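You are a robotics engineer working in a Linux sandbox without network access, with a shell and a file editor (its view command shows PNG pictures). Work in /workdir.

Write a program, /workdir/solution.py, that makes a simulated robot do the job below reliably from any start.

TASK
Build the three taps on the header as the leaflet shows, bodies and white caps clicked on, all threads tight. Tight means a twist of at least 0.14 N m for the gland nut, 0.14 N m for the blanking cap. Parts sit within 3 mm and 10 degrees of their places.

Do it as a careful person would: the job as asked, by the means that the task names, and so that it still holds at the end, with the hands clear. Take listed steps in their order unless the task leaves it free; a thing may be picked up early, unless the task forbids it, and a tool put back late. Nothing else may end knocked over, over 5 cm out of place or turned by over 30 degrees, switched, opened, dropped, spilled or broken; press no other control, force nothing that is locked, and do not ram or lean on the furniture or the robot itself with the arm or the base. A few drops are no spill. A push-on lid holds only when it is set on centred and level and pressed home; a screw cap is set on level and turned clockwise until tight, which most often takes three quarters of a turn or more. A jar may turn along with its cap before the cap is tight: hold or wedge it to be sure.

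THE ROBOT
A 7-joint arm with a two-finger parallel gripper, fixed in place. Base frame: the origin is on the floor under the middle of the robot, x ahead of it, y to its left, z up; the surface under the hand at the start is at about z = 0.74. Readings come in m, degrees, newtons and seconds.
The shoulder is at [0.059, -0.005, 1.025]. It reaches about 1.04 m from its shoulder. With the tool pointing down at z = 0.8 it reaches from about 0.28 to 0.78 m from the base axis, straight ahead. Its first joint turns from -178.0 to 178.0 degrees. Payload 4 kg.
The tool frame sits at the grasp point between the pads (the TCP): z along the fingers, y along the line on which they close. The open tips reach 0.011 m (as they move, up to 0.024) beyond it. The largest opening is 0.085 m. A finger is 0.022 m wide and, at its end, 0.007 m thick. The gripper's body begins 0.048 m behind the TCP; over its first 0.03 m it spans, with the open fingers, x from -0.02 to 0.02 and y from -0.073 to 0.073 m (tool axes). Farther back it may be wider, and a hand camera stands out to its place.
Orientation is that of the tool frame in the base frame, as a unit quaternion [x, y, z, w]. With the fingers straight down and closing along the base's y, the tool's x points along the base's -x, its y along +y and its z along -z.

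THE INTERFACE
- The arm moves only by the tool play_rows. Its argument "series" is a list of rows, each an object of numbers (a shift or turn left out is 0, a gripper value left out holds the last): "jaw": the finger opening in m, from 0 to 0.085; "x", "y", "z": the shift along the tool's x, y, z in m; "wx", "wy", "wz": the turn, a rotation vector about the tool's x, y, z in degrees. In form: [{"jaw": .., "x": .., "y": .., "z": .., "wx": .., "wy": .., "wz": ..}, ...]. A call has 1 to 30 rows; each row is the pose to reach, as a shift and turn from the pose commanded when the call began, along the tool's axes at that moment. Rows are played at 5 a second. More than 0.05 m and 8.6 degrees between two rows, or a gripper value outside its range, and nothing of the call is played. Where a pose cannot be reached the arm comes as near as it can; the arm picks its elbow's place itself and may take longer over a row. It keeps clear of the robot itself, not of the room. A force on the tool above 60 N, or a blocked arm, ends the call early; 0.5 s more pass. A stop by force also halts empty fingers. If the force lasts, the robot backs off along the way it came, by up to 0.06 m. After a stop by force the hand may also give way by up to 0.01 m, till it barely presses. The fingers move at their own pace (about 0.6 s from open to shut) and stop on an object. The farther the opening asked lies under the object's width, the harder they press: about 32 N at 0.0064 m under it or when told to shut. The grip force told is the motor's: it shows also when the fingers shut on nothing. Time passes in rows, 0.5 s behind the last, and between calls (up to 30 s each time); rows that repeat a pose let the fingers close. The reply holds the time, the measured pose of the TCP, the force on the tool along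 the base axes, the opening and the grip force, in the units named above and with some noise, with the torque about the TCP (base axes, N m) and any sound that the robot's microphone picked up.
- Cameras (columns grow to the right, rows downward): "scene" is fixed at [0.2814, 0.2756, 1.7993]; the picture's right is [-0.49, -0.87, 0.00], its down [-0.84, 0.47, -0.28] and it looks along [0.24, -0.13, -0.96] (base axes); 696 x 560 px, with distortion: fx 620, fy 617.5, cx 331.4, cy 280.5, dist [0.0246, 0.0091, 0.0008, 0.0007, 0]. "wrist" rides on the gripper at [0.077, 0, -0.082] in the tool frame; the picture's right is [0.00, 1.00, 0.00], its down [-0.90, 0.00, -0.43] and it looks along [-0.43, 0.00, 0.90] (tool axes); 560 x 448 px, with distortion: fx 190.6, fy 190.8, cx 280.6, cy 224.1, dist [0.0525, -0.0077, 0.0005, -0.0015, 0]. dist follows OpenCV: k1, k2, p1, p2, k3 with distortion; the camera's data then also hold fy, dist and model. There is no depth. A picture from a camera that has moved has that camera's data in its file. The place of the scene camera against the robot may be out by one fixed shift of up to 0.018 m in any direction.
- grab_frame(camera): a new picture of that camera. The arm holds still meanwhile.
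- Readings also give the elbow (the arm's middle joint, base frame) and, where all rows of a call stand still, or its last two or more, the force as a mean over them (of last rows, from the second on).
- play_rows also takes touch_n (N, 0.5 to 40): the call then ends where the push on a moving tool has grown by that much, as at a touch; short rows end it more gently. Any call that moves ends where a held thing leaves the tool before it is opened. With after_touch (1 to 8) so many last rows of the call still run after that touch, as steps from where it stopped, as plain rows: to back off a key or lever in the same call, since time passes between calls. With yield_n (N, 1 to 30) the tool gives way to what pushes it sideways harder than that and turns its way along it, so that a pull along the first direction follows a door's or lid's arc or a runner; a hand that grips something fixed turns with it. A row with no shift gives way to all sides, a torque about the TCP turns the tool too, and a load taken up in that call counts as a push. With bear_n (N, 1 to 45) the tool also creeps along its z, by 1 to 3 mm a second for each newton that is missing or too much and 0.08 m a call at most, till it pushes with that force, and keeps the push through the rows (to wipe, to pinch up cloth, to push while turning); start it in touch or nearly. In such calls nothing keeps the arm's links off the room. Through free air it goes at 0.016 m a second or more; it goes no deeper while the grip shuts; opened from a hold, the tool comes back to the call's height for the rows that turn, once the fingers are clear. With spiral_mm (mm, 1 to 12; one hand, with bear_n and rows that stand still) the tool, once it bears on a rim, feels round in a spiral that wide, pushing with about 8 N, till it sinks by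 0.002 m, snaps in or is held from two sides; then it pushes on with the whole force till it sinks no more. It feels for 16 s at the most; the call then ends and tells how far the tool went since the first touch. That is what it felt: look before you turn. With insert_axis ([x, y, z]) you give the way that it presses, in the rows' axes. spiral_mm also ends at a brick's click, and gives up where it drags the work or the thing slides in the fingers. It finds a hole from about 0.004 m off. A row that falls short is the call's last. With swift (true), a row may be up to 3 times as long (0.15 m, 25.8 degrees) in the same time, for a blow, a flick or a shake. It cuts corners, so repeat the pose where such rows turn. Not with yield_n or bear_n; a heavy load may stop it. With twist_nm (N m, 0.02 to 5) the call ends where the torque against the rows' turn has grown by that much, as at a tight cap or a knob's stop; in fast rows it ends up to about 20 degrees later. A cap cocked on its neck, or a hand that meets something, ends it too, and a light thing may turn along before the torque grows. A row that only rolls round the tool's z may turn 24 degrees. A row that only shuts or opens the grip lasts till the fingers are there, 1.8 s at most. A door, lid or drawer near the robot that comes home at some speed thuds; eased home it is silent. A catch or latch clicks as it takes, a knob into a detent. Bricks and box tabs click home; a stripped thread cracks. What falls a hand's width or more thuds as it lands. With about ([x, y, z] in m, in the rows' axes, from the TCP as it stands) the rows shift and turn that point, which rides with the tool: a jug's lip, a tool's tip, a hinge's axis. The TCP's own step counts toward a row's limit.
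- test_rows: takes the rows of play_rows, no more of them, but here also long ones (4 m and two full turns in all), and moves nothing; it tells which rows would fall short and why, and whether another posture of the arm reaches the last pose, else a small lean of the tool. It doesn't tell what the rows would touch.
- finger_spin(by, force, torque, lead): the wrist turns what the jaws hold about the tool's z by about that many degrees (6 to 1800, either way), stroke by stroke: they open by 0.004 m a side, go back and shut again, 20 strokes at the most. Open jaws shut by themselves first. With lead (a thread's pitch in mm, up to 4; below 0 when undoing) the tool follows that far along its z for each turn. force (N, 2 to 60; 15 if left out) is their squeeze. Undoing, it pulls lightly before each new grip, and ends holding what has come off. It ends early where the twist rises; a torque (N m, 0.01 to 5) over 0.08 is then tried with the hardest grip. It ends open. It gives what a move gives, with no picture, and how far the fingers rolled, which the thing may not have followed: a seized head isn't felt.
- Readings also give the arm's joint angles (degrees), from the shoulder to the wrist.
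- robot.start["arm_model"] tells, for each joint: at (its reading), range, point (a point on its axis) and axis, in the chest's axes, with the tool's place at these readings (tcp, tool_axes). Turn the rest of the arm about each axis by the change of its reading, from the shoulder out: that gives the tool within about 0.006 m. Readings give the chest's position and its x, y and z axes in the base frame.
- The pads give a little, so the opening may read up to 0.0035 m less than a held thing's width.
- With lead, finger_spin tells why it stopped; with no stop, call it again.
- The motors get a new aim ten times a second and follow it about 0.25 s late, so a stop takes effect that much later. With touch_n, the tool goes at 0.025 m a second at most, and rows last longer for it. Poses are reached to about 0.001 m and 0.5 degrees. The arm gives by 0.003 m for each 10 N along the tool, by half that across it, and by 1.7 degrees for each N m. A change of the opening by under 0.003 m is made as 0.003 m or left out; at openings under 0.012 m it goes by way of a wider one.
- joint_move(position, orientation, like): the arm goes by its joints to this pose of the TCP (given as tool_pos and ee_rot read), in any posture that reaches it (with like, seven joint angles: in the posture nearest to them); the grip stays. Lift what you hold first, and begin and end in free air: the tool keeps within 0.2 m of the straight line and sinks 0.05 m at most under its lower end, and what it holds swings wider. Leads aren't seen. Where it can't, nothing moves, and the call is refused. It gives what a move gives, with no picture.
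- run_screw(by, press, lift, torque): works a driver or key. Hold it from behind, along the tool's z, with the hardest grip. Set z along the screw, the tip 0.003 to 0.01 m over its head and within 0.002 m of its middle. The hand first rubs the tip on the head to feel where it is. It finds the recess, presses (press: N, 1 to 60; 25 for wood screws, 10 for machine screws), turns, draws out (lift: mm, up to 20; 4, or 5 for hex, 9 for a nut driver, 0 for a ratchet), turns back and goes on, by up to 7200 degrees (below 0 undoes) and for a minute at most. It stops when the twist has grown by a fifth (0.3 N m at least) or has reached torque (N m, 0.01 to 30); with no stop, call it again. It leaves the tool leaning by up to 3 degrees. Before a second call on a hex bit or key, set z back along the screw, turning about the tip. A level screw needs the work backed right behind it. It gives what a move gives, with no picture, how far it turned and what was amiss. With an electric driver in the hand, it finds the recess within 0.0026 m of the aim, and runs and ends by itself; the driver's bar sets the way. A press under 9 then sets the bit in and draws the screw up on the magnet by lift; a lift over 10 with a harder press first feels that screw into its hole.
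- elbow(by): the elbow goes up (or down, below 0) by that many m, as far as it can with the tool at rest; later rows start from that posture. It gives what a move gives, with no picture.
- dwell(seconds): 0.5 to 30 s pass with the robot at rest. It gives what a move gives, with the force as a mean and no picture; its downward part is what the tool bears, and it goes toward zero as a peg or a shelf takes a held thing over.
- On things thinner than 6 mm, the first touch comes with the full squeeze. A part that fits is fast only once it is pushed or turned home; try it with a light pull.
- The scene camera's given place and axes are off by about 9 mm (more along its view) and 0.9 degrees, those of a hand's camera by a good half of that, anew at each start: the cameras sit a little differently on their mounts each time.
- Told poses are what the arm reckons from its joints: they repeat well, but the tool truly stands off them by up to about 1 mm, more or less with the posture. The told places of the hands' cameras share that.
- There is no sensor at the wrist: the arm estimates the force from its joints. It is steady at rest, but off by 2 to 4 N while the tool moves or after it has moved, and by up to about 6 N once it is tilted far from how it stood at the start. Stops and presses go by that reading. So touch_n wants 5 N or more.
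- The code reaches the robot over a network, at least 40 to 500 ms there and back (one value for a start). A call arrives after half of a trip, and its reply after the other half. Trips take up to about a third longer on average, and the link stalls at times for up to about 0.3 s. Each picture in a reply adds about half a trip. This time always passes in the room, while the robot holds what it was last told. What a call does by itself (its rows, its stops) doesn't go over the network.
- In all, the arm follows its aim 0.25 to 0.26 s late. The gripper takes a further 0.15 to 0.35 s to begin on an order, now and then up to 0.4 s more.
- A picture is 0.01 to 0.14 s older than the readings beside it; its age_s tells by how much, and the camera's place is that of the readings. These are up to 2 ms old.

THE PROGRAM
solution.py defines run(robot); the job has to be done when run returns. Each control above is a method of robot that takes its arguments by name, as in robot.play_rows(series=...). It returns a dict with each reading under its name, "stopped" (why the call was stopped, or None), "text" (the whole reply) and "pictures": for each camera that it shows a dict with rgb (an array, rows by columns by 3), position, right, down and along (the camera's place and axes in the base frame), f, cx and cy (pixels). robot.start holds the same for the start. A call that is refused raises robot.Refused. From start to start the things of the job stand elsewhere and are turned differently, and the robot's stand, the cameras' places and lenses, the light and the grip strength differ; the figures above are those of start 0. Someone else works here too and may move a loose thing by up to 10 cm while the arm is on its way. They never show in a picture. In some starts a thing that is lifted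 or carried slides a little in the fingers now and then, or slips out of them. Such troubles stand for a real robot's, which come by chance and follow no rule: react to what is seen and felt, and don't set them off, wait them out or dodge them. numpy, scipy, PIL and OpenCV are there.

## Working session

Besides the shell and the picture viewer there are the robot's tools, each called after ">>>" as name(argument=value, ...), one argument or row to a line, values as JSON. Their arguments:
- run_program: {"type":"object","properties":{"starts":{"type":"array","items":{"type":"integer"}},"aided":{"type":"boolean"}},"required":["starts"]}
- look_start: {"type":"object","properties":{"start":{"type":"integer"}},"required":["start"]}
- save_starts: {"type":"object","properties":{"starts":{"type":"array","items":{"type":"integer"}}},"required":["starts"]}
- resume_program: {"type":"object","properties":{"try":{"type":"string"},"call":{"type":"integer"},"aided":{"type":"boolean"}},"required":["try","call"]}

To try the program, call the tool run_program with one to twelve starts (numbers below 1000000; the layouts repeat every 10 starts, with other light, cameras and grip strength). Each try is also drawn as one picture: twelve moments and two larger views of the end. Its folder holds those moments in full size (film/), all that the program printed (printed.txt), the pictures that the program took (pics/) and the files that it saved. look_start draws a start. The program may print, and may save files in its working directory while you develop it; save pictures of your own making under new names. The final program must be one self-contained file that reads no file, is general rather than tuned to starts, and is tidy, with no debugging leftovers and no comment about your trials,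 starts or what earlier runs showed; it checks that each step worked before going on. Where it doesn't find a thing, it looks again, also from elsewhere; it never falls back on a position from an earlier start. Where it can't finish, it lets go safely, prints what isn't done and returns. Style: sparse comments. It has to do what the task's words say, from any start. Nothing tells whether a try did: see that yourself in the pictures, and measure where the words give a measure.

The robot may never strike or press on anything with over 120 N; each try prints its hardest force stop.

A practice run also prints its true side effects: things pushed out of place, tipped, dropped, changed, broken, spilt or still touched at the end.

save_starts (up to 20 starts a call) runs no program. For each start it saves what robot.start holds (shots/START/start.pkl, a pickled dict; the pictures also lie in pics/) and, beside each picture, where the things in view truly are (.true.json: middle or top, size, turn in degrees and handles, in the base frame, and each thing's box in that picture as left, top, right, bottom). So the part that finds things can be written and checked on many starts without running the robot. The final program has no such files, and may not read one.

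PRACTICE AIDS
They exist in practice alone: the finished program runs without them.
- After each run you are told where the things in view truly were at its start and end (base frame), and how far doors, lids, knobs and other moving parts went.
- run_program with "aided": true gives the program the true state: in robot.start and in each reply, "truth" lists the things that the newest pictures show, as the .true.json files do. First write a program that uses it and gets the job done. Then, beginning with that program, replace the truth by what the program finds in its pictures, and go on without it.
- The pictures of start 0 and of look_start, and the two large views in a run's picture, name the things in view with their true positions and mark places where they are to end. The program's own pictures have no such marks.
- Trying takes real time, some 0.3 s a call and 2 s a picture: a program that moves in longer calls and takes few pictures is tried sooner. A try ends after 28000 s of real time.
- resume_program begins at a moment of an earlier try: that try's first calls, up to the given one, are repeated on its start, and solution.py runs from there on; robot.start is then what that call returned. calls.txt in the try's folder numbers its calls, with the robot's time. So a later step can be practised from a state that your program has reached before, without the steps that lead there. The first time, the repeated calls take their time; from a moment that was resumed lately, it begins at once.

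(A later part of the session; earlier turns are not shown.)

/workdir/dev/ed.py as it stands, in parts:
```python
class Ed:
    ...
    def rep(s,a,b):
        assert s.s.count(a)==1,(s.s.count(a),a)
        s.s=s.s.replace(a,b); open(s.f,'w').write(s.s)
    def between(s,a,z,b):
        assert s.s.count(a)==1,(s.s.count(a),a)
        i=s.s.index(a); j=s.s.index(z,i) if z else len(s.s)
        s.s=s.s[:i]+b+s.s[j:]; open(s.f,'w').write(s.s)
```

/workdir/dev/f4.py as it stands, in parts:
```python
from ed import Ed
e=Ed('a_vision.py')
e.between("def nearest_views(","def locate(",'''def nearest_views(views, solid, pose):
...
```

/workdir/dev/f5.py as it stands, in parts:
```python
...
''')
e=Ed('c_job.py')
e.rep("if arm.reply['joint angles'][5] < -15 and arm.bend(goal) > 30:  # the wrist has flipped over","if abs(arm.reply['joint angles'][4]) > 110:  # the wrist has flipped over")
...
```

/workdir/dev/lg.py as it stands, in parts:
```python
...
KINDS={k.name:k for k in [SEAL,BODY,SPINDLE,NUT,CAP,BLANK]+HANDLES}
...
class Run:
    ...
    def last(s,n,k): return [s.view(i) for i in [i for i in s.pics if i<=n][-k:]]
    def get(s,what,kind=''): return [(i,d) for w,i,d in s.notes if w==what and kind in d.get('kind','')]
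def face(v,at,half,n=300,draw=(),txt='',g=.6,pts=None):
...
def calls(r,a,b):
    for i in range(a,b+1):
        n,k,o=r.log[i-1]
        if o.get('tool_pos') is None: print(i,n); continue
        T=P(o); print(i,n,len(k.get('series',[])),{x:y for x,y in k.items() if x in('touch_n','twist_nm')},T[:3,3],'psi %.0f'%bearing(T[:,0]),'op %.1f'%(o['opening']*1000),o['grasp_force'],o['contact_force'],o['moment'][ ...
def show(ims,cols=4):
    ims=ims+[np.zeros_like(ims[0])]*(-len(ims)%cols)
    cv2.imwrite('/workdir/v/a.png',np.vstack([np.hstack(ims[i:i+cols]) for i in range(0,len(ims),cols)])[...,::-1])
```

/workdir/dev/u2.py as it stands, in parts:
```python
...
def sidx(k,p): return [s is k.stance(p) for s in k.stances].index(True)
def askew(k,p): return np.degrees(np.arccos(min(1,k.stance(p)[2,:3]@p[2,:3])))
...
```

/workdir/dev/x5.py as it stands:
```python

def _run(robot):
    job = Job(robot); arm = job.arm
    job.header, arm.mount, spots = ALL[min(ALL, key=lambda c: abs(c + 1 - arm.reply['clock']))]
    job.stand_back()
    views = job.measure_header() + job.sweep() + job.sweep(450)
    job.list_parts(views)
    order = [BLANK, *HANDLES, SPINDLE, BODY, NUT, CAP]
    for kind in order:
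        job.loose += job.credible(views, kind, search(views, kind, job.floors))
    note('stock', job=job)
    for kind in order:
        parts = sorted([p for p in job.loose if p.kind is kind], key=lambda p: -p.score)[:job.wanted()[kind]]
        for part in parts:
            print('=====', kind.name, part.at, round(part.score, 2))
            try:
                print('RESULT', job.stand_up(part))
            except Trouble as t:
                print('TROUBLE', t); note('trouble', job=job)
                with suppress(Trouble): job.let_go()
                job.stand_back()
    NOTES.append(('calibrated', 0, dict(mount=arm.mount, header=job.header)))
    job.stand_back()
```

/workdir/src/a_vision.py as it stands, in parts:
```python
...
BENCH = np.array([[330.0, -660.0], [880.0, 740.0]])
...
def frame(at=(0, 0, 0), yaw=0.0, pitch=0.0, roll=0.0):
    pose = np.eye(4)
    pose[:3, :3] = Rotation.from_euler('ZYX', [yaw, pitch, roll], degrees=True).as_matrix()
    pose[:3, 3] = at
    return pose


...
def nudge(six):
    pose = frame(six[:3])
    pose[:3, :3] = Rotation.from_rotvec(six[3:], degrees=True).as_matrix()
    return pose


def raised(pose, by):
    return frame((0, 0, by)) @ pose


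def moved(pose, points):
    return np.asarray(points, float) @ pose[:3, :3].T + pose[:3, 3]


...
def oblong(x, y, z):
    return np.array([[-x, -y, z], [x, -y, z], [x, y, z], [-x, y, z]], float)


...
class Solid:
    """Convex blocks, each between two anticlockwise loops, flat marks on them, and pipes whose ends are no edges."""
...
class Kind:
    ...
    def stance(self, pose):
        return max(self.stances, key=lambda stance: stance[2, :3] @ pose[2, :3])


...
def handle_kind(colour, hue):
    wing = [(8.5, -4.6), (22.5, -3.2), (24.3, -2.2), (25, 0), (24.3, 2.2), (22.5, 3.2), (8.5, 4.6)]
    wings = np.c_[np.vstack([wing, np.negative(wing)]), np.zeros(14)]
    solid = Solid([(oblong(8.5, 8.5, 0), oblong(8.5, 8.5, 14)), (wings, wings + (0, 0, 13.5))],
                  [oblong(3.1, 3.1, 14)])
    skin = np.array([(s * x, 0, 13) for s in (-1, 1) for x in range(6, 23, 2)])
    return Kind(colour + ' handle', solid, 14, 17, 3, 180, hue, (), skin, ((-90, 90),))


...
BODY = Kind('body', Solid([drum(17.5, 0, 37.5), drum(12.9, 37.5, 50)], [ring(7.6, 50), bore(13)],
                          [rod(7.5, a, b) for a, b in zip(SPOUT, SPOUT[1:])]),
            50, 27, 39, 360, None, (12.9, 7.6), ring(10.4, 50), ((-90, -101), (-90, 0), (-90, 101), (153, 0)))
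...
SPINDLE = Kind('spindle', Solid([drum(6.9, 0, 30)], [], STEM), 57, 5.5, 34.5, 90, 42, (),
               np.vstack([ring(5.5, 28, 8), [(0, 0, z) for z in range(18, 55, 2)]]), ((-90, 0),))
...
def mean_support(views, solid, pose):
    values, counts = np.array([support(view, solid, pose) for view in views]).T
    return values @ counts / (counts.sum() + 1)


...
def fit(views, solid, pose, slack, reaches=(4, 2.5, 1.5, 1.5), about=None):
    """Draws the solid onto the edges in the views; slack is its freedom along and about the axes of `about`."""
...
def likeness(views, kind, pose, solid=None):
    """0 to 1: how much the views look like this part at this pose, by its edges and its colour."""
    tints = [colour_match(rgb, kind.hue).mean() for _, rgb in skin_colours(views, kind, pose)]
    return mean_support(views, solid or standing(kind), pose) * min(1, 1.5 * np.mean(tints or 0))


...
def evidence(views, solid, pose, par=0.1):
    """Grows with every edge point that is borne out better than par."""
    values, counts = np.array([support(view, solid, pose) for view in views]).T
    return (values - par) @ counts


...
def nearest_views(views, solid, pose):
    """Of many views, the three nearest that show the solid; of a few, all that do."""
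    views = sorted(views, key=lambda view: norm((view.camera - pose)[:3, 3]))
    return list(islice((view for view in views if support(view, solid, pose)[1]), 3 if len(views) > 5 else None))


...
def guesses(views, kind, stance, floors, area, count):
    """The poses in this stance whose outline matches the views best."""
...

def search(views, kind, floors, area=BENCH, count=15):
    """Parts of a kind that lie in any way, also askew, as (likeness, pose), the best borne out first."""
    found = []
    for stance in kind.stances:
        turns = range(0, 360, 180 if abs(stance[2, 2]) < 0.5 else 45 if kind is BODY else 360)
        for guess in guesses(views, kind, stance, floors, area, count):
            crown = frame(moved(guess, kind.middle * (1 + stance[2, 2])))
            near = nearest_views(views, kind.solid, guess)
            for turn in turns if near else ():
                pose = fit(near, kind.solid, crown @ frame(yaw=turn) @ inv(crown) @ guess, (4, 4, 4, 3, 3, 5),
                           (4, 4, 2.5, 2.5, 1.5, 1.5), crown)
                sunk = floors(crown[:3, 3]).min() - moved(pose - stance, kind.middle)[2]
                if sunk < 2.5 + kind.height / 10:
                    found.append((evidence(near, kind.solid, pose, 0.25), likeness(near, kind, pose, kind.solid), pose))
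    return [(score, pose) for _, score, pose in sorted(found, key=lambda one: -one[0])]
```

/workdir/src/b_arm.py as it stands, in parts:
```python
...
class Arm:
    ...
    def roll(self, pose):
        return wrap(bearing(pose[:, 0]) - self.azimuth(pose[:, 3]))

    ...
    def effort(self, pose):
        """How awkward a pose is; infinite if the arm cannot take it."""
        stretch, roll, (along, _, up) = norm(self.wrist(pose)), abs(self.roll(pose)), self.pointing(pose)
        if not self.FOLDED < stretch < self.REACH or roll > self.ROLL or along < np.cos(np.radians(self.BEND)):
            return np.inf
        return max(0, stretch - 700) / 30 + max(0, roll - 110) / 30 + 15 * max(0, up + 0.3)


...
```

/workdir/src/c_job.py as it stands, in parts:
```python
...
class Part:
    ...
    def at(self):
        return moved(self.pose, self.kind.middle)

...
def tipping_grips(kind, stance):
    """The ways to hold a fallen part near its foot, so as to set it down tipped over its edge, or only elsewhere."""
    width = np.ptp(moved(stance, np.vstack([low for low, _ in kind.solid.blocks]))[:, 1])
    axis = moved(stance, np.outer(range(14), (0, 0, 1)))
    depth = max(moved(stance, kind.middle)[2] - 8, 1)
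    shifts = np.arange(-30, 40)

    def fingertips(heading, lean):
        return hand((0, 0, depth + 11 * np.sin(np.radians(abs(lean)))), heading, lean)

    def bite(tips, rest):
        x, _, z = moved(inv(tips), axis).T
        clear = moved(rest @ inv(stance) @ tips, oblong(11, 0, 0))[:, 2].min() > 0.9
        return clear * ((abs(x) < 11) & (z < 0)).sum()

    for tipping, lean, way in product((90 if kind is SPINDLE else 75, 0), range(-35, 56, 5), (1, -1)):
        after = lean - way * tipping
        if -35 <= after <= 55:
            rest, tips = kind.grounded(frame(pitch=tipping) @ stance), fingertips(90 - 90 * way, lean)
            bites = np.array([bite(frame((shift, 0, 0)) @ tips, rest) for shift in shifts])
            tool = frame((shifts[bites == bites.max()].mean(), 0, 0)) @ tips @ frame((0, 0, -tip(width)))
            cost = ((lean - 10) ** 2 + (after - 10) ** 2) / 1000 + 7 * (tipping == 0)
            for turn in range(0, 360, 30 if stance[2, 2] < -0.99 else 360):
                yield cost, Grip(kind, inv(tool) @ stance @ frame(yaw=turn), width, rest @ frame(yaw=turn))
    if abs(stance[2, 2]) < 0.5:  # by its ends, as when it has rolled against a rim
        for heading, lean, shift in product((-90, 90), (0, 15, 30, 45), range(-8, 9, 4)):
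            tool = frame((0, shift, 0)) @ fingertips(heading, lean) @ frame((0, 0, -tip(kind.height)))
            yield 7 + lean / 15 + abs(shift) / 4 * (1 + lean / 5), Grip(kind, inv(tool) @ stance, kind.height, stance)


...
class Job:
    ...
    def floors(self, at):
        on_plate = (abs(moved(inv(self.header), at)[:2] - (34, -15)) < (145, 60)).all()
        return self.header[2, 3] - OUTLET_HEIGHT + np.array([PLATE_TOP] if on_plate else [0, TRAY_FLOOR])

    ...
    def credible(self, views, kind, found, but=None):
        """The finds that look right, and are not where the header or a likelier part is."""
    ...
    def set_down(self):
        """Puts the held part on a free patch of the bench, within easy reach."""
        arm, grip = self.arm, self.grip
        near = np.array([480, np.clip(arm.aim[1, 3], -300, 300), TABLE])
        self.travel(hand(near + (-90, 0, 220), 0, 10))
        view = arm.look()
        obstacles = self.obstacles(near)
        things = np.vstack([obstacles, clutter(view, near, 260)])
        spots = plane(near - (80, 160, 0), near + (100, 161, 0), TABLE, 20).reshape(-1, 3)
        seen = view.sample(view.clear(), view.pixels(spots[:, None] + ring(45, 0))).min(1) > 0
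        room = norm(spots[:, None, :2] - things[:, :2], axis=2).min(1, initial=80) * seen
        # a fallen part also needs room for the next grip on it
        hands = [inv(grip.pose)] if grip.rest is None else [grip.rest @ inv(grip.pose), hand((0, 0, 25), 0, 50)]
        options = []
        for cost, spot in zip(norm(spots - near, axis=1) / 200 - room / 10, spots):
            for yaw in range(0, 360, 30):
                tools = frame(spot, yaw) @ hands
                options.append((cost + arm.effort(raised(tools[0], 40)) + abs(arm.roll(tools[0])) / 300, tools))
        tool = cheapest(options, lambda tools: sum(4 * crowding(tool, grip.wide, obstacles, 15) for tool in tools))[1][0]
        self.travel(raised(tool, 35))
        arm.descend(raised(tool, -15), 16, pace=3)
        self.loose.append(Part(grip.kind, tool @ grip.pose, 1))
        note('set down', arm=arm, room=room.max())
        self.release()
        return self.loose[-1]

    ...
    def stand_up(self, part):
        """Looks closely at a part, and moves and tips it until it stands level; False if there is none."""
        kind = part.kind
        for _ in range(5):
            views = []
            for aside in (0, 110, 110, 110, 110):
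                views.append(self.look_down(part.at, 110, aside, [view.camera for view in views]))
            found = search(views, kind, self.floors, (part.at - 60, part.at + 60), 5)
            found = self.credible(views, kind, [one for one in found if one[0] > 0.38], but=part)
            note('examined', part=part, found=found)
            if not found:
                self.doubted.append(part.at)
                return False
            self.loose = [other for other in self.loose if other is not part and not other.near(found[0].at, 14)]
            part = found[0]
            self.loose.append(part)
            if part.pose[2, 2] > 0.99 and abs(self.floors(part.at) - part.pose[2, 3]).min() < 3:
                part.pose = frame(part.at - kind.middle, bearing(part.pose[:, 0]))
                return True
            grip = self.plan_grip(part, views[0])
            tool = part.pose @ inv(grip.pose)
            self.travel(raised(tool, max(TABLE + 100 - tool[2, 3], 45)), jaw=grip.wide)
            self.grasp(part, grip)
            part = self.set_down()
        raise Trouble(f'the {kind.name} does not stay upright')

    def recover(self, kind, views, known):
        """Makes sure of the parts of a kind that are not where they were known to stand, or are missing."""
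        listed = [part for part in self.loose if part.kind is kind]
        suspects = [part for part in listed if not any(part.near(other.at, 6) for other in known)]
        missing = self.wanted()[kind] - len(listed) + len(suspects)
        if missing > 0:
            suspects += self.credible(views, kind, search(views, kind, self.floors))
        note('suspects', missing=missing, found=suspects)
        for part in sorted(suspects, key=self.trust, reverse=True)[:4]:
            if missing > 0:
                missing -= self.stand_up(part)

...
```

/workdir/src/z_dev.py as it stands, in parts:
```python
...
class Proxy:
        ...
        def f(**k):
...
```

View /workdir/v/a.png

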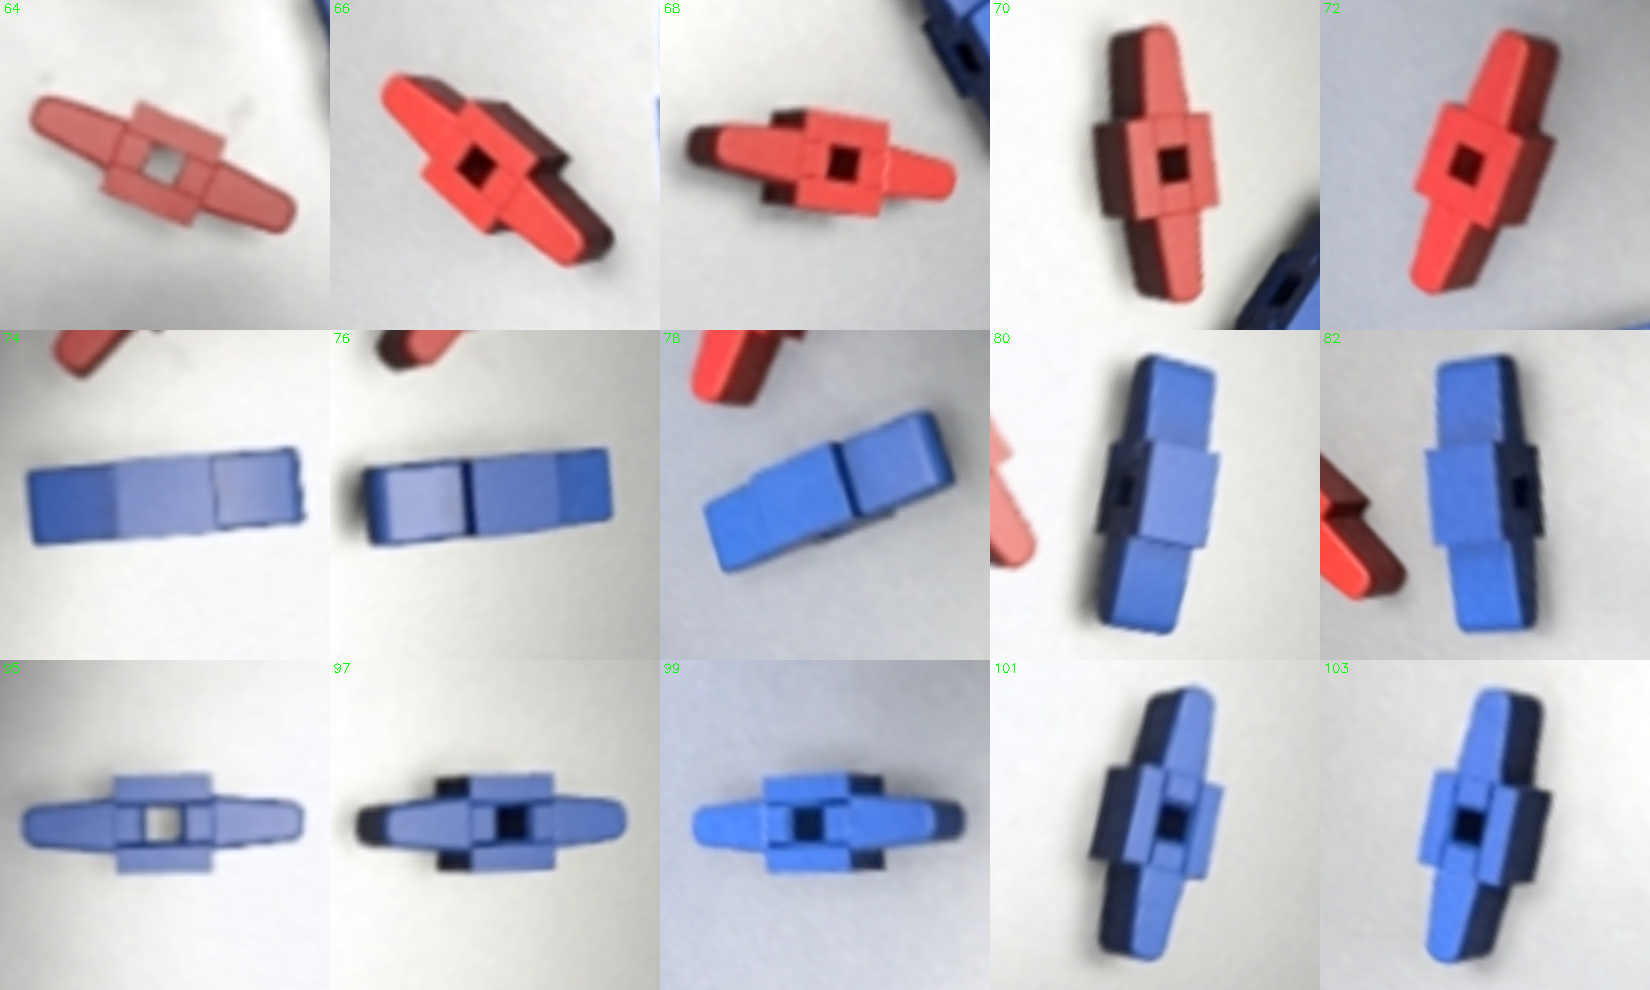

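```bash
cd /workdir/dev; python - <<'E'
from u2 import *
def lines(y): return Solid([],[oblong(8.5,y,0)[::-1]])
cases=[]
r=Run(28)
for i,d in r.get('examined','handle'):
    if d['pose'][2,2]>.9: cases.append((f'28#{i}',KINDS[d['kind']],r.last(i,5),d['pose']))
r=Run(26)
for i,d in r.get('examined','handle'):
    if d['pose'][2,2]>.9: cases.append((f'26#{i}',KINDS[d['kind']],r.last(i,3),d['pose']))
for s in (40,42,43,44,45,46,47):
    r=Run(19,s)
    for i,d in r.get('pick','handle'): cases.append((f'19/{s}#{i}',KINDS[d['kind']],r.last(i,d['n']),d['pose']))
F=frame((0,0,14),roll=180)
for n,k,V,p in cases:
    out=[]
    for y in (4.4,4.8,5.2):
        so=Solid(k.solid.blocks,k.solid.marks+[oblong(3.1,3.1,0)[::-1],oblong(8.5,y,0)[::-1]])
        L=lines(y); keep=abs(L.tangents[:,0])>.9
        for a in ('points','tangents','left','right','smooth'): setattr(L,a,getattr(L,a)[keep])
        out.append(f"{mean_support(V,L,p@F):.2f} ev{evidence(V,so,p@F,.25)-evidence(V,so,p,.25):.0f}")
    print(n,k.name[:4],' | '.join(out))
E
```

```text
28#72 red  0.13 ev-46 | 0.03 ev-57 | -0.01 ev-62
28#103 blue 0.58 ev54 | 0.45 ev39 | 0.20 ev10
28#113 oran 0.12 ev-47 | 0.02 ev-57 | -0.04 ev-64
26#127 red  0.18 ev-20 | 0.05 ev-28 | -0.01 ev-33
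26#150 blue 0.14 ev-25 | 0.01 ev-34 | -0.06 ev-38
26#156 oran 0.17 ev-21 | 0.05 ev-29 | -0.02 ev-34
19/40#409 red  0.14 ev-13 | 0.02 ev-18 | -0.05 ev-20
19/40#427 blue 0.06 ev-25 | -0.09 ev-31 | -0.18 ev-34
19/40#445 oran -0.09 ev-34 | -0.13 ev-37 | -0.15 ev-38
19/40#471 oran 0.08 ev-21 | -0.03 ev-27 | -0.05 ev-26
19/42#460 red  -0.01 ev-30 | -0.12 ev-35 | -0.18 ev-36
19/42#478 blue 0.01 ev-29 | -0.06 ev-32 | -0.10 ev-34
19/42#498 oran 0.11 ev-25 | 0.02 ev-31 | -0.02 ev-33
19/43#451 red  0.09 ev-18 | -0.00 ev-23 | -0.06 ev-26
19/43#472 blue 0.16 ev-22 | 0.08 ev-27 | 0.01 ev-32
19/43#501 blue 0.13 ev-25 | 0.07 ev-29 | 0.00 ev-33
19/43#529 blue 0.14 ev-25 | 0.06 ev-31 | -0.01 ev-36
19/43#547 oran 0.11 ev-14 | 0.04 ev-18 | -0.03 ev-21
19/44#414 red  0.03 ev-23 | -0.04 ev-26 | -0.07 ev-27
19/44#432 blue 0.08 ev-18 | -0.02 ev-24 | -0.04 ev-24
19/44#450 oran 0.08 ev-22 | -0.03 ev-27 | -0.07 ev-27
19/45#400 red  0.11 ev-26 | 0.02 ev-32 | -0.05 ev-37
19/45#418 blue 0.07 ev-24 | -0.07 ev-31 | -0.15 ev-36
19/45#436 oran 0.06 ev-17 | -0.03 ev-22 | -0.07 ev-23
19/46#590 red  0.11 ev-19 | -0.02 ev-25 | -0.06 ev-27
19/46#608 blue 0.11 ev-16 | 0.03 ev-20 | 0.00 ev-22
19/46#626 oran 0.05 ev-20 | -0.04 ev-25 | -0.09 ev-28
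19/47#387 red  0.04 ev-22 | -0.02 ev-25 | -0.05 ev-26
19/47#405 blue 0.03 ev-24 | -0.07 ev-29 | -0.07 ev-29
19/47#423 oran 0.04 ev-22 | -0.04 ev-26 | -0.07 ev-27
```

```bash
cd /workdir/dev; cat > f6.py <<'E'
from ed import Ed
e=Ed('a_vision.py')
e.rep("[oblong(3.1, 3.1, 14)])","[oblong(3.1, 3.1, 14), oblong(3.1, 3.1, 0)[::-1], oblong(8.5, 4.5, 0)[::-1]])")
e.rep("skin, ((-90, 90),))","skin, ((-90, 90), (180, 90)))")
e=Ed('c_job.py')
e.rep("for turn in range(0, 360, 30 if stance[2, 2] < -0.99 else 360):","for turn in range(0, 360, kind.period or 30) if stance[2, 2] < -0.99 else (0,):")
e.rep("        for _ in range(5):\n            views = []","        for handled in range(6):\n            views = []")
e.rep('''            found = self.credible(views, kind, [one for one in found if one[0] > 0.38], but=part)
''','''            found = [(score, pose) for score, pose in found
                     if score > 0.38 and not (handled and pose[:, 2] @ part.pose[:, 2] < -0.7)]
            found = self.credible(views, kind, found, but=part)
''')
E
python f6.py; cd ..; src/build ../dev/x5.py ../dev/dall.py
```

```text
(no output)
```

>>> resume_program(
  try="020_start42",
  call=273,
  aided=true,
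)

```text
start 42: the program ran to its end; ended at 1704 s after 513 calls; force stops 0; side effects: none; picture: runs/029_start42/film.png
truly, at the start (base frame, m): tap header middle [0.575, -0.03, 0.775], turned -90.0 degrees; outlet seal middle [0.517, 0.331, 0.748], turned -89.0 degrees; tap spindle middle [0.52, -0.23, 0.772], turned -90.0 degrees; red wing handle middle [0.776, -0.135, 0.747], turned -153.0 degrees; outlet seal middle [0.519, 0.251, 0.748], turned -89.0 degrees; tap spindle middle [0.52, -0.31, 0.772], turned -90.0 degrees; blue wing handle middle [0.721, -0.271, 0.751], turned 19.0 degrees; outlet seal middle [0.521, 0.171, 0.748], turned -89.0 degrees; tap spindle middle [0.52, -0.39, 0.772], turned -90.0 degrees; orange wing handle middle [0.791, -0.223, 0.751], turned 12.0 degrees; tap body middle [0.684, 0.37, 0.769], turned 42.0 degrees; gland nut middle [0.699, -0.383, 0.752], turned 76.0 degrees; handle cap middle [0.785, -0.291, 0.751], turned -139.0 degrees; tap body middle [0.604, 0.261, 0.769], turned 21.0 degrees; gland nut middle [0.65, -0.317, 0.752], turned -173.0 degrees; handle cap middle [0.695, -0.141, 0.747], turned 158.0 degrees
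truly, at the end (base frame, m):
```

>>> resume_program(
  try="020_start43",
  call=282,
  aided=true,
)

```text
start 43: the program ran to its end; ended at 1611 s after 591 calls; force stops 0; side effects: header body0 on the floor; picture: runs/030_start43/film.png
truly, at the start (base frame, m): tap header middle [0.636, -0.09, 0.775], turned -20.0 degrees; outlet seal middle [0.524, 0.238, 0.748], turned -91.0 degrees; tap spindle middle [0.52, -0.33, 0.772], turned -90.0 degrees; red wing handle middle [0.69, -0.237, 0.747], turned 98.0 degrees; outlet seal middle [0.522, 0.158, 0.748], turned -91.0 degrees; tap spindle middle [0.52, -0.41, 0.772], turned -90.0 degrees; blue wing handle middle [0.74, -0.442, 0.751], turned 27.0 degrees; outlet seal middle [0.52, 0.078, 0.748], turned -91.0 degrees; tap spindle middle [0.52, -0.49, 0.772], turned -90.0 degrees; orange wing handle middle [0.636, -0.48, 0.751], turned 123.0 degrees; tap body middle [0.713, 0.268, 0.769], turned -148.0 degrees; gland nut middle [0.747, -0.317, 0.752], turned -95.0 degrees; handle cap middle [0.75, -0.253, 0.747], turned -102.0 degrees; tap body middle [0.625, 0.16, 0.769], turned -11.0 degrees; gland nut middle [0.58, -0.41, 0.752], turned -90.0 degrees; handle cap middle [0.58, -0.348, 0.751], turned -110.0 degrees
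truly, at the end (base frame, m):
```

```bash
cd /workdir; dev/sr 029 170; dev/sr 030 170
```

```text
===== blanking cap [413 190 750] 0.73
 examined #41 0.75 [413 189 750] t180 
   c2.8 psi-2 ln-25 w35 cr0.0 op=34 room=64
 examined #62 0.68 [392 133 757] t87 
   c3.0 psi119 ln42 w35 cr0.0 op=35 room=68
 examined #83 0.76 [400 149 751 ] t0 
RESULT True
===== red handle [853 -55 753] 0.53
 examined #93 
RESULT False
===== blue handle [ 383 -227 746] 0.53
 examined #103 0.63 [ 382 -227 747] t0 
RESULT True
===== orange handle [ 854 -134 751] 0.57
 examined #113 
RESULT False
===== spindle [ 429 -190 746] 0.58
 examined #123 0.61 [ 429 -190 747 ] t89 
   c7.1 psi94 ln-34 w13 cr1.1 op=14 room=76
 examined #144 0.66 [ 400 -314 768] t0 
RESULT True
===== spindle [ 386 -139 746] 0.47
 examined #154 0.57 [ 386 -140 746] t90 
   c4.5 psi-93 ln55 w13 cr0.0 op=14 room=67
 examined #176 0.62 [ 401 -101 768] t0 
RESULT True
===== spindle [487 -49 747] 0.42
 examined #186 0.56 [487 -49 747] t90 
   c7.1 psi18 ln10 w13 cr0.0 op=14 room=51
 examined #207 0.61 [ 416 -178 747] t90 
   c4.5 psi91 ln55 w13 cr0.0 op=14 room=47
 examined #229 0.60 [ 559 -277 772] t0 
RESULT True
===== body [452 404 759 ] 0.52
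 examined #239 0.54 [452 405 757] t88 
   c3.2 psi74 ln-23 w34 cr0.2 op=34 room=70
 examined #260 0.66 [407 455 764] t0 
RESULT True
===== body [441 284 757] 0.5
 examined #270 0.54 [441 284 757] t92 
   c9.3 psi-95 ln-22 w34 cr0.0 op=34 room=51
 examined #292 0.66 [552 402 769] t0 
RESULT True
===== body [442 30 757 ] 0.5
 examined #302 0.50 [443 29 757] t91 
   c3.1 psi43 ln-31 w34 cr0.0 op=34 room=60
 examined #323 0.66 [409 72 764] t0 
RESULT True
===== gland nut [487 121 747] 0.44
 examined #333 0.62 [487 122 755 ] t154 
   c3.3 psi120 ln3 w36 cr0.6 op=36 room=60
 examined #355 0.64 [442 233 747] t179 
   c3.0 psi-30 ln-26 w36 cr0.1 op=35 room=46
 examined #376 0.62 [400 299 757] t90 
   c3.0 psi118 ln50 w36 cr0.2 op=36 room=47
 examined #397 0.63 [400 369 747] t0 
RESULT True
===== gland nut [ 497 -142 751] 0.41
 examined #407 0.60 [ 495 -144 747] t179 
   c10 psi0 ln10 w36 cr1.7 op=36 room=62
 examined #428 0.68 [440 -44 747] t180 
   c2.9 psi-29 ln-25 w36 cr0.0 op=35 room=56
 examined #450 0.59 [475 -78 757] t90 
   c3.0 psi89 ln50 w36 cr0.1 op=36 room=62
 examined #471 0.67 [459 -47 748] t0 
RESULT True
===== gland nut [454 332 751] 0.34
 examined #481 
RESULT False
===== white cap [453 332 750] 0.5
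 examined #491 0.67 [454 331 753] t1 
RESULT True
===== white cap [ 457 -237 746] 0.49
 examined #501 0.63 [ 456 -237 746] t1 
RESULT True
===== white cap [529 56 755] 0.34
 examined #511 
RESULT False
===== blanking cap [471 -99 754] 0.62
 examined #42 0.73 [471 -99 755] t19 
   c0.9 psi-48 ln-0 w35 cr0.0 op=28TROUBLE the fingers missed the blanking cap
 trouble #45 p=[ 465 -103 777 ] psi=-48 op=28 
===== red handle [432 196 746] 0.47
 examined #59 0.65 [433 197 746] t1 TRUE[433 196 747] y162 t0
RESULT True
===== blue handle [ 513 -353 753] 0.57
 examined #69 0.46 [ 514 -352 752] t90 TRUE[ 513 -354 753] y-48 t90
   c11 psi-48 ln-1 w14 cr3.0 op=14 room=77
 examined #90 0.56 [ 401 -460 748] t91 TRUE[ 400 -461 749] y-60 t90
   c2.8 psi30 ln-26 w50 cr0.0 op=50 room=77
 examined #111 0.64 [ 400 -460 746] t0 
RESULT True
===== orange handle [ 661 -144 755] 0.56
 examined #121 
RESULT False
===== spindle [ 382 -124 747] 0.56
 examined #131 0.58 [ 383 -124 746] t89 
   c7.0 psi73 ln-0 w57 cr0.3 op=57 room=80
 examined #152 0.60 [ 539 -205 746] t90 
   c7.0 psi-30 ln10 w13 cr0.0 op=14 room=73
 examined #173 0.57 [ 539 -215 746] t89 
   c7.3 psi-30 ln9 w13 cr0.0 op=14 room=73
 examined #194 0.56 [ 539 -204 747] t89 
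   c7.3 psi-30 ln9 w13 cr0.0 op=14 room=74
 examined #215 0.57 [ 541 -214 747 ] t88 
   c7.3 psi-30 ln8 w13 cr0.0 op=14 room=73
 examined #236 0.58 [ 540 -205 746] t89 
   c7.2 psi-30 ln9 w13 cr0.0 op=14 room=72
TROUBLE the spindle does not stay upright
 trouble #247 p=[ 550 -221 837] psi=-30 op=23 
===== spindle [416 351 746] 0.53
 examined #263 0.53 [416 351 747] t88 
   c7.1 psi90 ln8 w13 cr0.0 op=14 room=80
 examined #284 0.53 [402 418 746] t91 
   c7.3 psi60 ln11 w13 cr0.0 op=14 room=80
 examined #305 0.52 [396 421 746] t89 
   c7.3 psi59 ln9 w13 cr0.0 op=14 room=80
 examined #326 0.56 [403 418 746] t90 
   c7.0 psi150 ln1 w57 cr0.1 op=56 room=80
 examined #348 0.59 [458 437 746] t90 
   c4.1 psi-30 ln55 w13 cr0.0 op=14 room=80
 examined #369 0.65 [400 419 768] t0 
RESULT True
===== spindle [ 429 -357 747] 0.42
 examined #379 0.57 [ 429 -358 746] t89 
   c11 psi-96 ln1 w57 cr3.8 op=57 room=43
 examined #401 0.43 [ 561 -359 751] t88 
   c7.2 psi1 ln-0 w57 cr0.0 op=57 room=43
 examined #423 0.45 [ 558 -379 751 ] t87 
   c4.1 psi-120 ln-32 w13 cr0.0 op=14 room=39
 examined #445 0.54 [ 560 -357 772] t0 
RESULT True
===== body [ 493 -303 767 ] 0.51
 examined #455 
RESULT False
===== body [453 136 768] 0.31
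 examined #465 
RESULT False
===== gland nut [412 -95 758] 0.69
 examined #475 0.62 [412 -95 757 ] t91 
   c4.3 psi107 ln-21 w36 cr0.0 op=36 room=51
 examined #497 0.66 [400 -87 747] t1 
RESULT True
===== gland nut [404 -7.4 747] 0.67
 examined #507 0.65 [403 -7.4 747] t1 
RESULT True
===== gland nut [468 338 747] 0.37
 examined #517 0.64 [465 336 753] t159 
   c2.9 psi-0 ln-4 w36 cr0.0 op=36 room=80
 examined #538 0.56 [487 455 757] t90 
   c3.0 psi117 ln-30 w36 cr0.0 op=36 room=80
 examined #559 0.65 [484 458 749] t5 
RESULT True
===== white cap [386 291 746] 0.46
 examined #569 0.39 [385 290 747] t3 
RESULT True
===== white cap [ 610 -128 756] 0.42
 examined #579 
RESULT False
===== white cap [ 439 -380 746] 0.37
 examined #589 0.58 [ 439 -380 745] t1 
RESULT True
```

```bash
cd /workdir/dev; grep -h ' stock' ../runs/030*/printed.txt | tail -1; python - <<'E'
from u2 import *
r=Run(30); ims=[]
job=Job.__new__(Job); job.header=r.header
for i,d in r.get('examined'):
    if i in (42,455,465):
        V=r.last(i,5); k=KINDS[d['kind']]; at=d['at']
        F=search(V,k,job.floors,(at-60,at+60),5)
        print([(round(float(s),2),moved(p,k.middle).round(),sidx(k,p),round(askew(k,p))) for s,p in F[:3]])
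        ims+=[face(v,at,50,300,[(k.solid,F[0][1])]) for v in V]
calls(r,43,46)
show(ims,5)
E
```

```text
  stock #32 bod0.31(454,137) sea0.77(523,238) sea0.76(520,78) sea0.73(521,159) bla0.62(472,-100) red0.47(433,197) gla0.67(404,-7) gla0.37(468,338) whi0.46(386,291) whi0.37(439,-380) blu0.57(518,-349) ora0.56(664,-138) ora0.46(426,-257) spi0.53(415,380) spi0.56(410,-133) spi0.42(458,-362) bod0.51(502,-326) gla0.69(415,-103) whi0.42(611,-128) whi0.31(574,-115)
[(0.73, array([ 471., -100.,  755.]), 0, 19), (0.48, array([ 471., -100.,  755.]), 2, 20), (0.15, array([ 466., -100.,  760.]), 1, 2)]
[(0.26, array([ 493., -305.,  764.]), 2, 7), (0.22, array([ 498., -318.,  763.]), 2, 5), (0.2, array([ 493., -303.,  764.]), 1, 4)]
[(0.36, array([457., 136., 770.]), 0, 7), (0.29, array([457., 136., 770.]), 0, 7), (0.28, array([456., 135., 770.]), 0, 6)]
43 play_rows 6 {} [ 465.  -104.6  840.3] psi -48 op 46.1 0.1 [1.9, -2.3, 0.4] 0.17 
44 play_rows 21 {'touch_n': 6} [ 465.1 -104.1  776.9] psi -48 op 46.1 0.1 [1.2, -1.5, 0.2] 0.21 
45 play_rows 2 {} [ 465.8 -103.9  777. ] psi -48 op 28.8 0.0 [1.6, -1.8, -0.1] 0.21 
46 play_rows 2 {} [ 465.8 -103.9  777. ] psi -48 op 38.8 0.0 [1.7, -1.8, -0.1] 0.2 
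```

View /workdir/v/a.png

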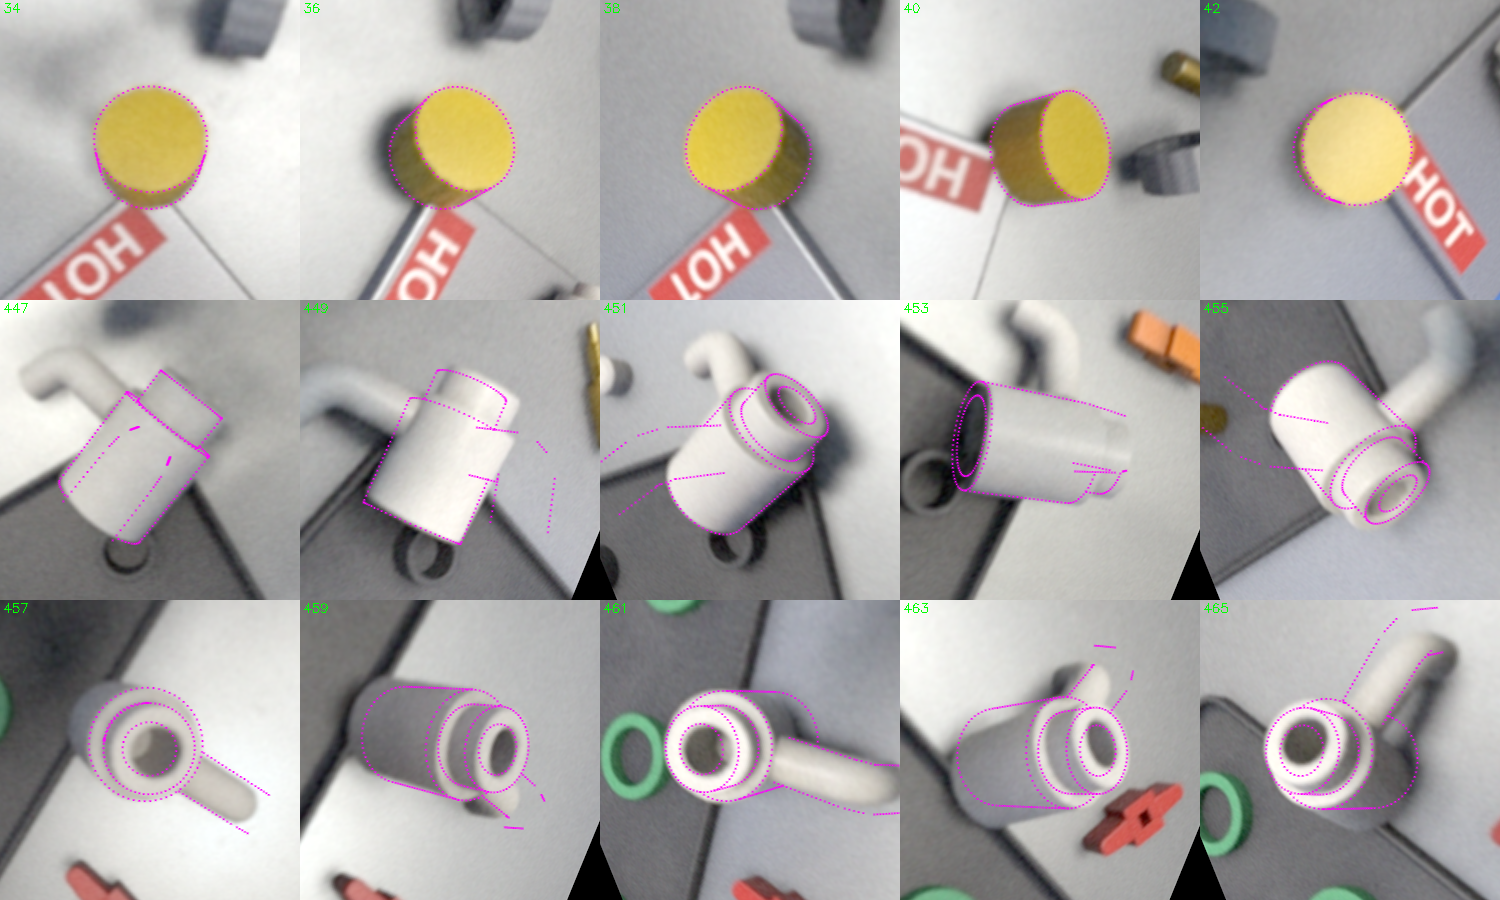

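```bash
cd /workdir/dev; cat > f7.py <<'E'
from ed import Ed
e=Ed('a_vision.py')
e.between("def search(",None,'''def fit_askew(views, kind, pose, trials):
    """The best free fit from the pose, shifted and turned in these ways about the upper end of its axis."""
    crown = frame(moved(pose, kind.middle * (1 + pose[2, 2])))
    poses = [fit(views, kind.solid, crown @ nudge(trial) @ inv(crown) @ pose, (4, 4, 4, 3, 3, 5),
                 (4, 4, 2.5, 1.5, 1.5), crown) for trial in trials]
    return max(((evidence(views, kind.solid, pose, 0.25), pose) for pose in poses), key=lambda one: one[0])


def search(views, kind, floors, area, count):
    """Parts of a kind that lie in any way, also askew, as (likeness, pose), the best borne out first."""
    found = []
    jolts = np.diag([0, 0, 5, 15, 15, 0])[1:5]
    for stance in kind.stances:
        turns = range(0, 360, 180 if abs(stance[2, 2]) < 0.5 else 45 if kind is BODY else 360)
        fits = []
        for guess in guesses(views, kind, stance, floors, area, count):
            if near := nearest_views(views, kind.solid, guess):
                fits += [(*fit_askew(near, kind, guess, [(0, 0, 0, 0, 0, turn)]), near) for turn in turns]
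        fits.sort(key=lambda one: -one[0])
        for rank, (merit, pose, near) in enumerate(fits):
            for _ in range(2 * (rank < 2)):
                merit, pose = fit_askew(near, kind, pose, [*jolts, *-jolts[1:]])
            sunk = floors(moved(pose, kind.middle)).min() - moved(pose - stance, kind.middle)[2]
            if sunk < 2.5 + kind.height / 10:
                found.append((merit, likeness(near, kind, pose, kind.solid), pose))
    return [(score, pose) for _, score, pose in sorted(found, key=lambda one: -one[0])]
''')
e=Ed('c_job.py')
e.rep("search(views, kind, self.floors))","search(views, kind, self.floors, BENCH - (45, 0), 15))")
e.rep("options.append((cost + arm.effort(raised(tools[0], 40)) + abs(arm.roll(tools[0])) / 300, tools))",
"""effort = sum(arm.effort(raised(tool, 30)) for tool in tools) + abs(arm.roll(tools[0])) / 300
                options.append((cost + effort, tools))""")
E
python f7.py; cat > u8.py <<'E'
from u2 import *
for n in sys.argv[1:]:
  r=Run(int(n))
  job=Job.__new__(Job); job.header=r.header
  for i,d in r.get('examined'):
    V=r.last(i,5); k=KINDS[d['kind']]; at=d['at']
    if k is SPINDLE: continue
    t0=time.time(); F=search(V,k,job.floors,(at-60,at+60),5); dt=time.time()-t0
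    F=[f for f in F if norm(moved(f[1],k.middle)[:2]-at[:2])<25]
    if not F: print(n,i,k.name,'none',d['pose'] is None); continue
    p=F[0][1]; o=[q for s,q in F if q[:,2]@p[:,2]<.5][:1]
    same=d['pose'] is not None and d['pose'][:,2]@p[:,2]>.995
    m=evidence(V,k.solid,p,.25)-(evidence(V,k.solid,o[0],.25) if o else -99)
    if not same or m<30: print(n,i,k.name,'%.2f'%F[0][0],'t%.0f'%np.degrees(np.arccos(p[2,2])),'same' if same else 'DIFF','margin %.0f'%m,'%.0fs'%dt)
E
python u8.py 28 29 > /tmp/a.txt & python u8.py 30; wait; cat /tmp/a.txt
```

```text
30 69 blue handle 0.49 t91 DIFF margin 19 5s
30 111 blue handle 0.58 t180 DIFF margin 46 3s
30 121 orange handle 0.16 t99 DIFF margin 15 5s
30 455 body 0.51 t76 DIFF margin 310 14s
30 465 body 0.66 t21 DIFF margin 588 7s
30 538 gland nut 0.57 t90 same margin 23 2s
30 579 white cap 0.30 t101 DIFF margin 3 4s
28 82 blue handle 0.58 t91 DIFF margin 14 5s
28 103 blue handle 0.57 t180 DIFF margin 56 4s
28 289 body 0.06 t89 DIFF margin 12 8s
28 403 gland nut 0.56 t90 same margin 20 2s
28 446 white cap 0.51 t86 same margin 20 3s
28 477 white cap 0.15 t81 DIFF margin 15 4s
29 62 blanking cap 0.65 t93 DIFF margin 52 3s
29 93 red handle 0.01 t68 DIFF margin 107 3s
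29 113 orange handle 0.01 t69 DIFF margin 40 4s
29 355 gland nut none False
29 450 gland nut 0.57 t90 same margin 28 4s
29 481 gland nut 0.61 t180 DIFF margin 382 4s
29 491 white cap 0.63 t177 DIFF margin 10 4s
29 511 white cap 0.20 t90 DIFF margin 19 4s
```

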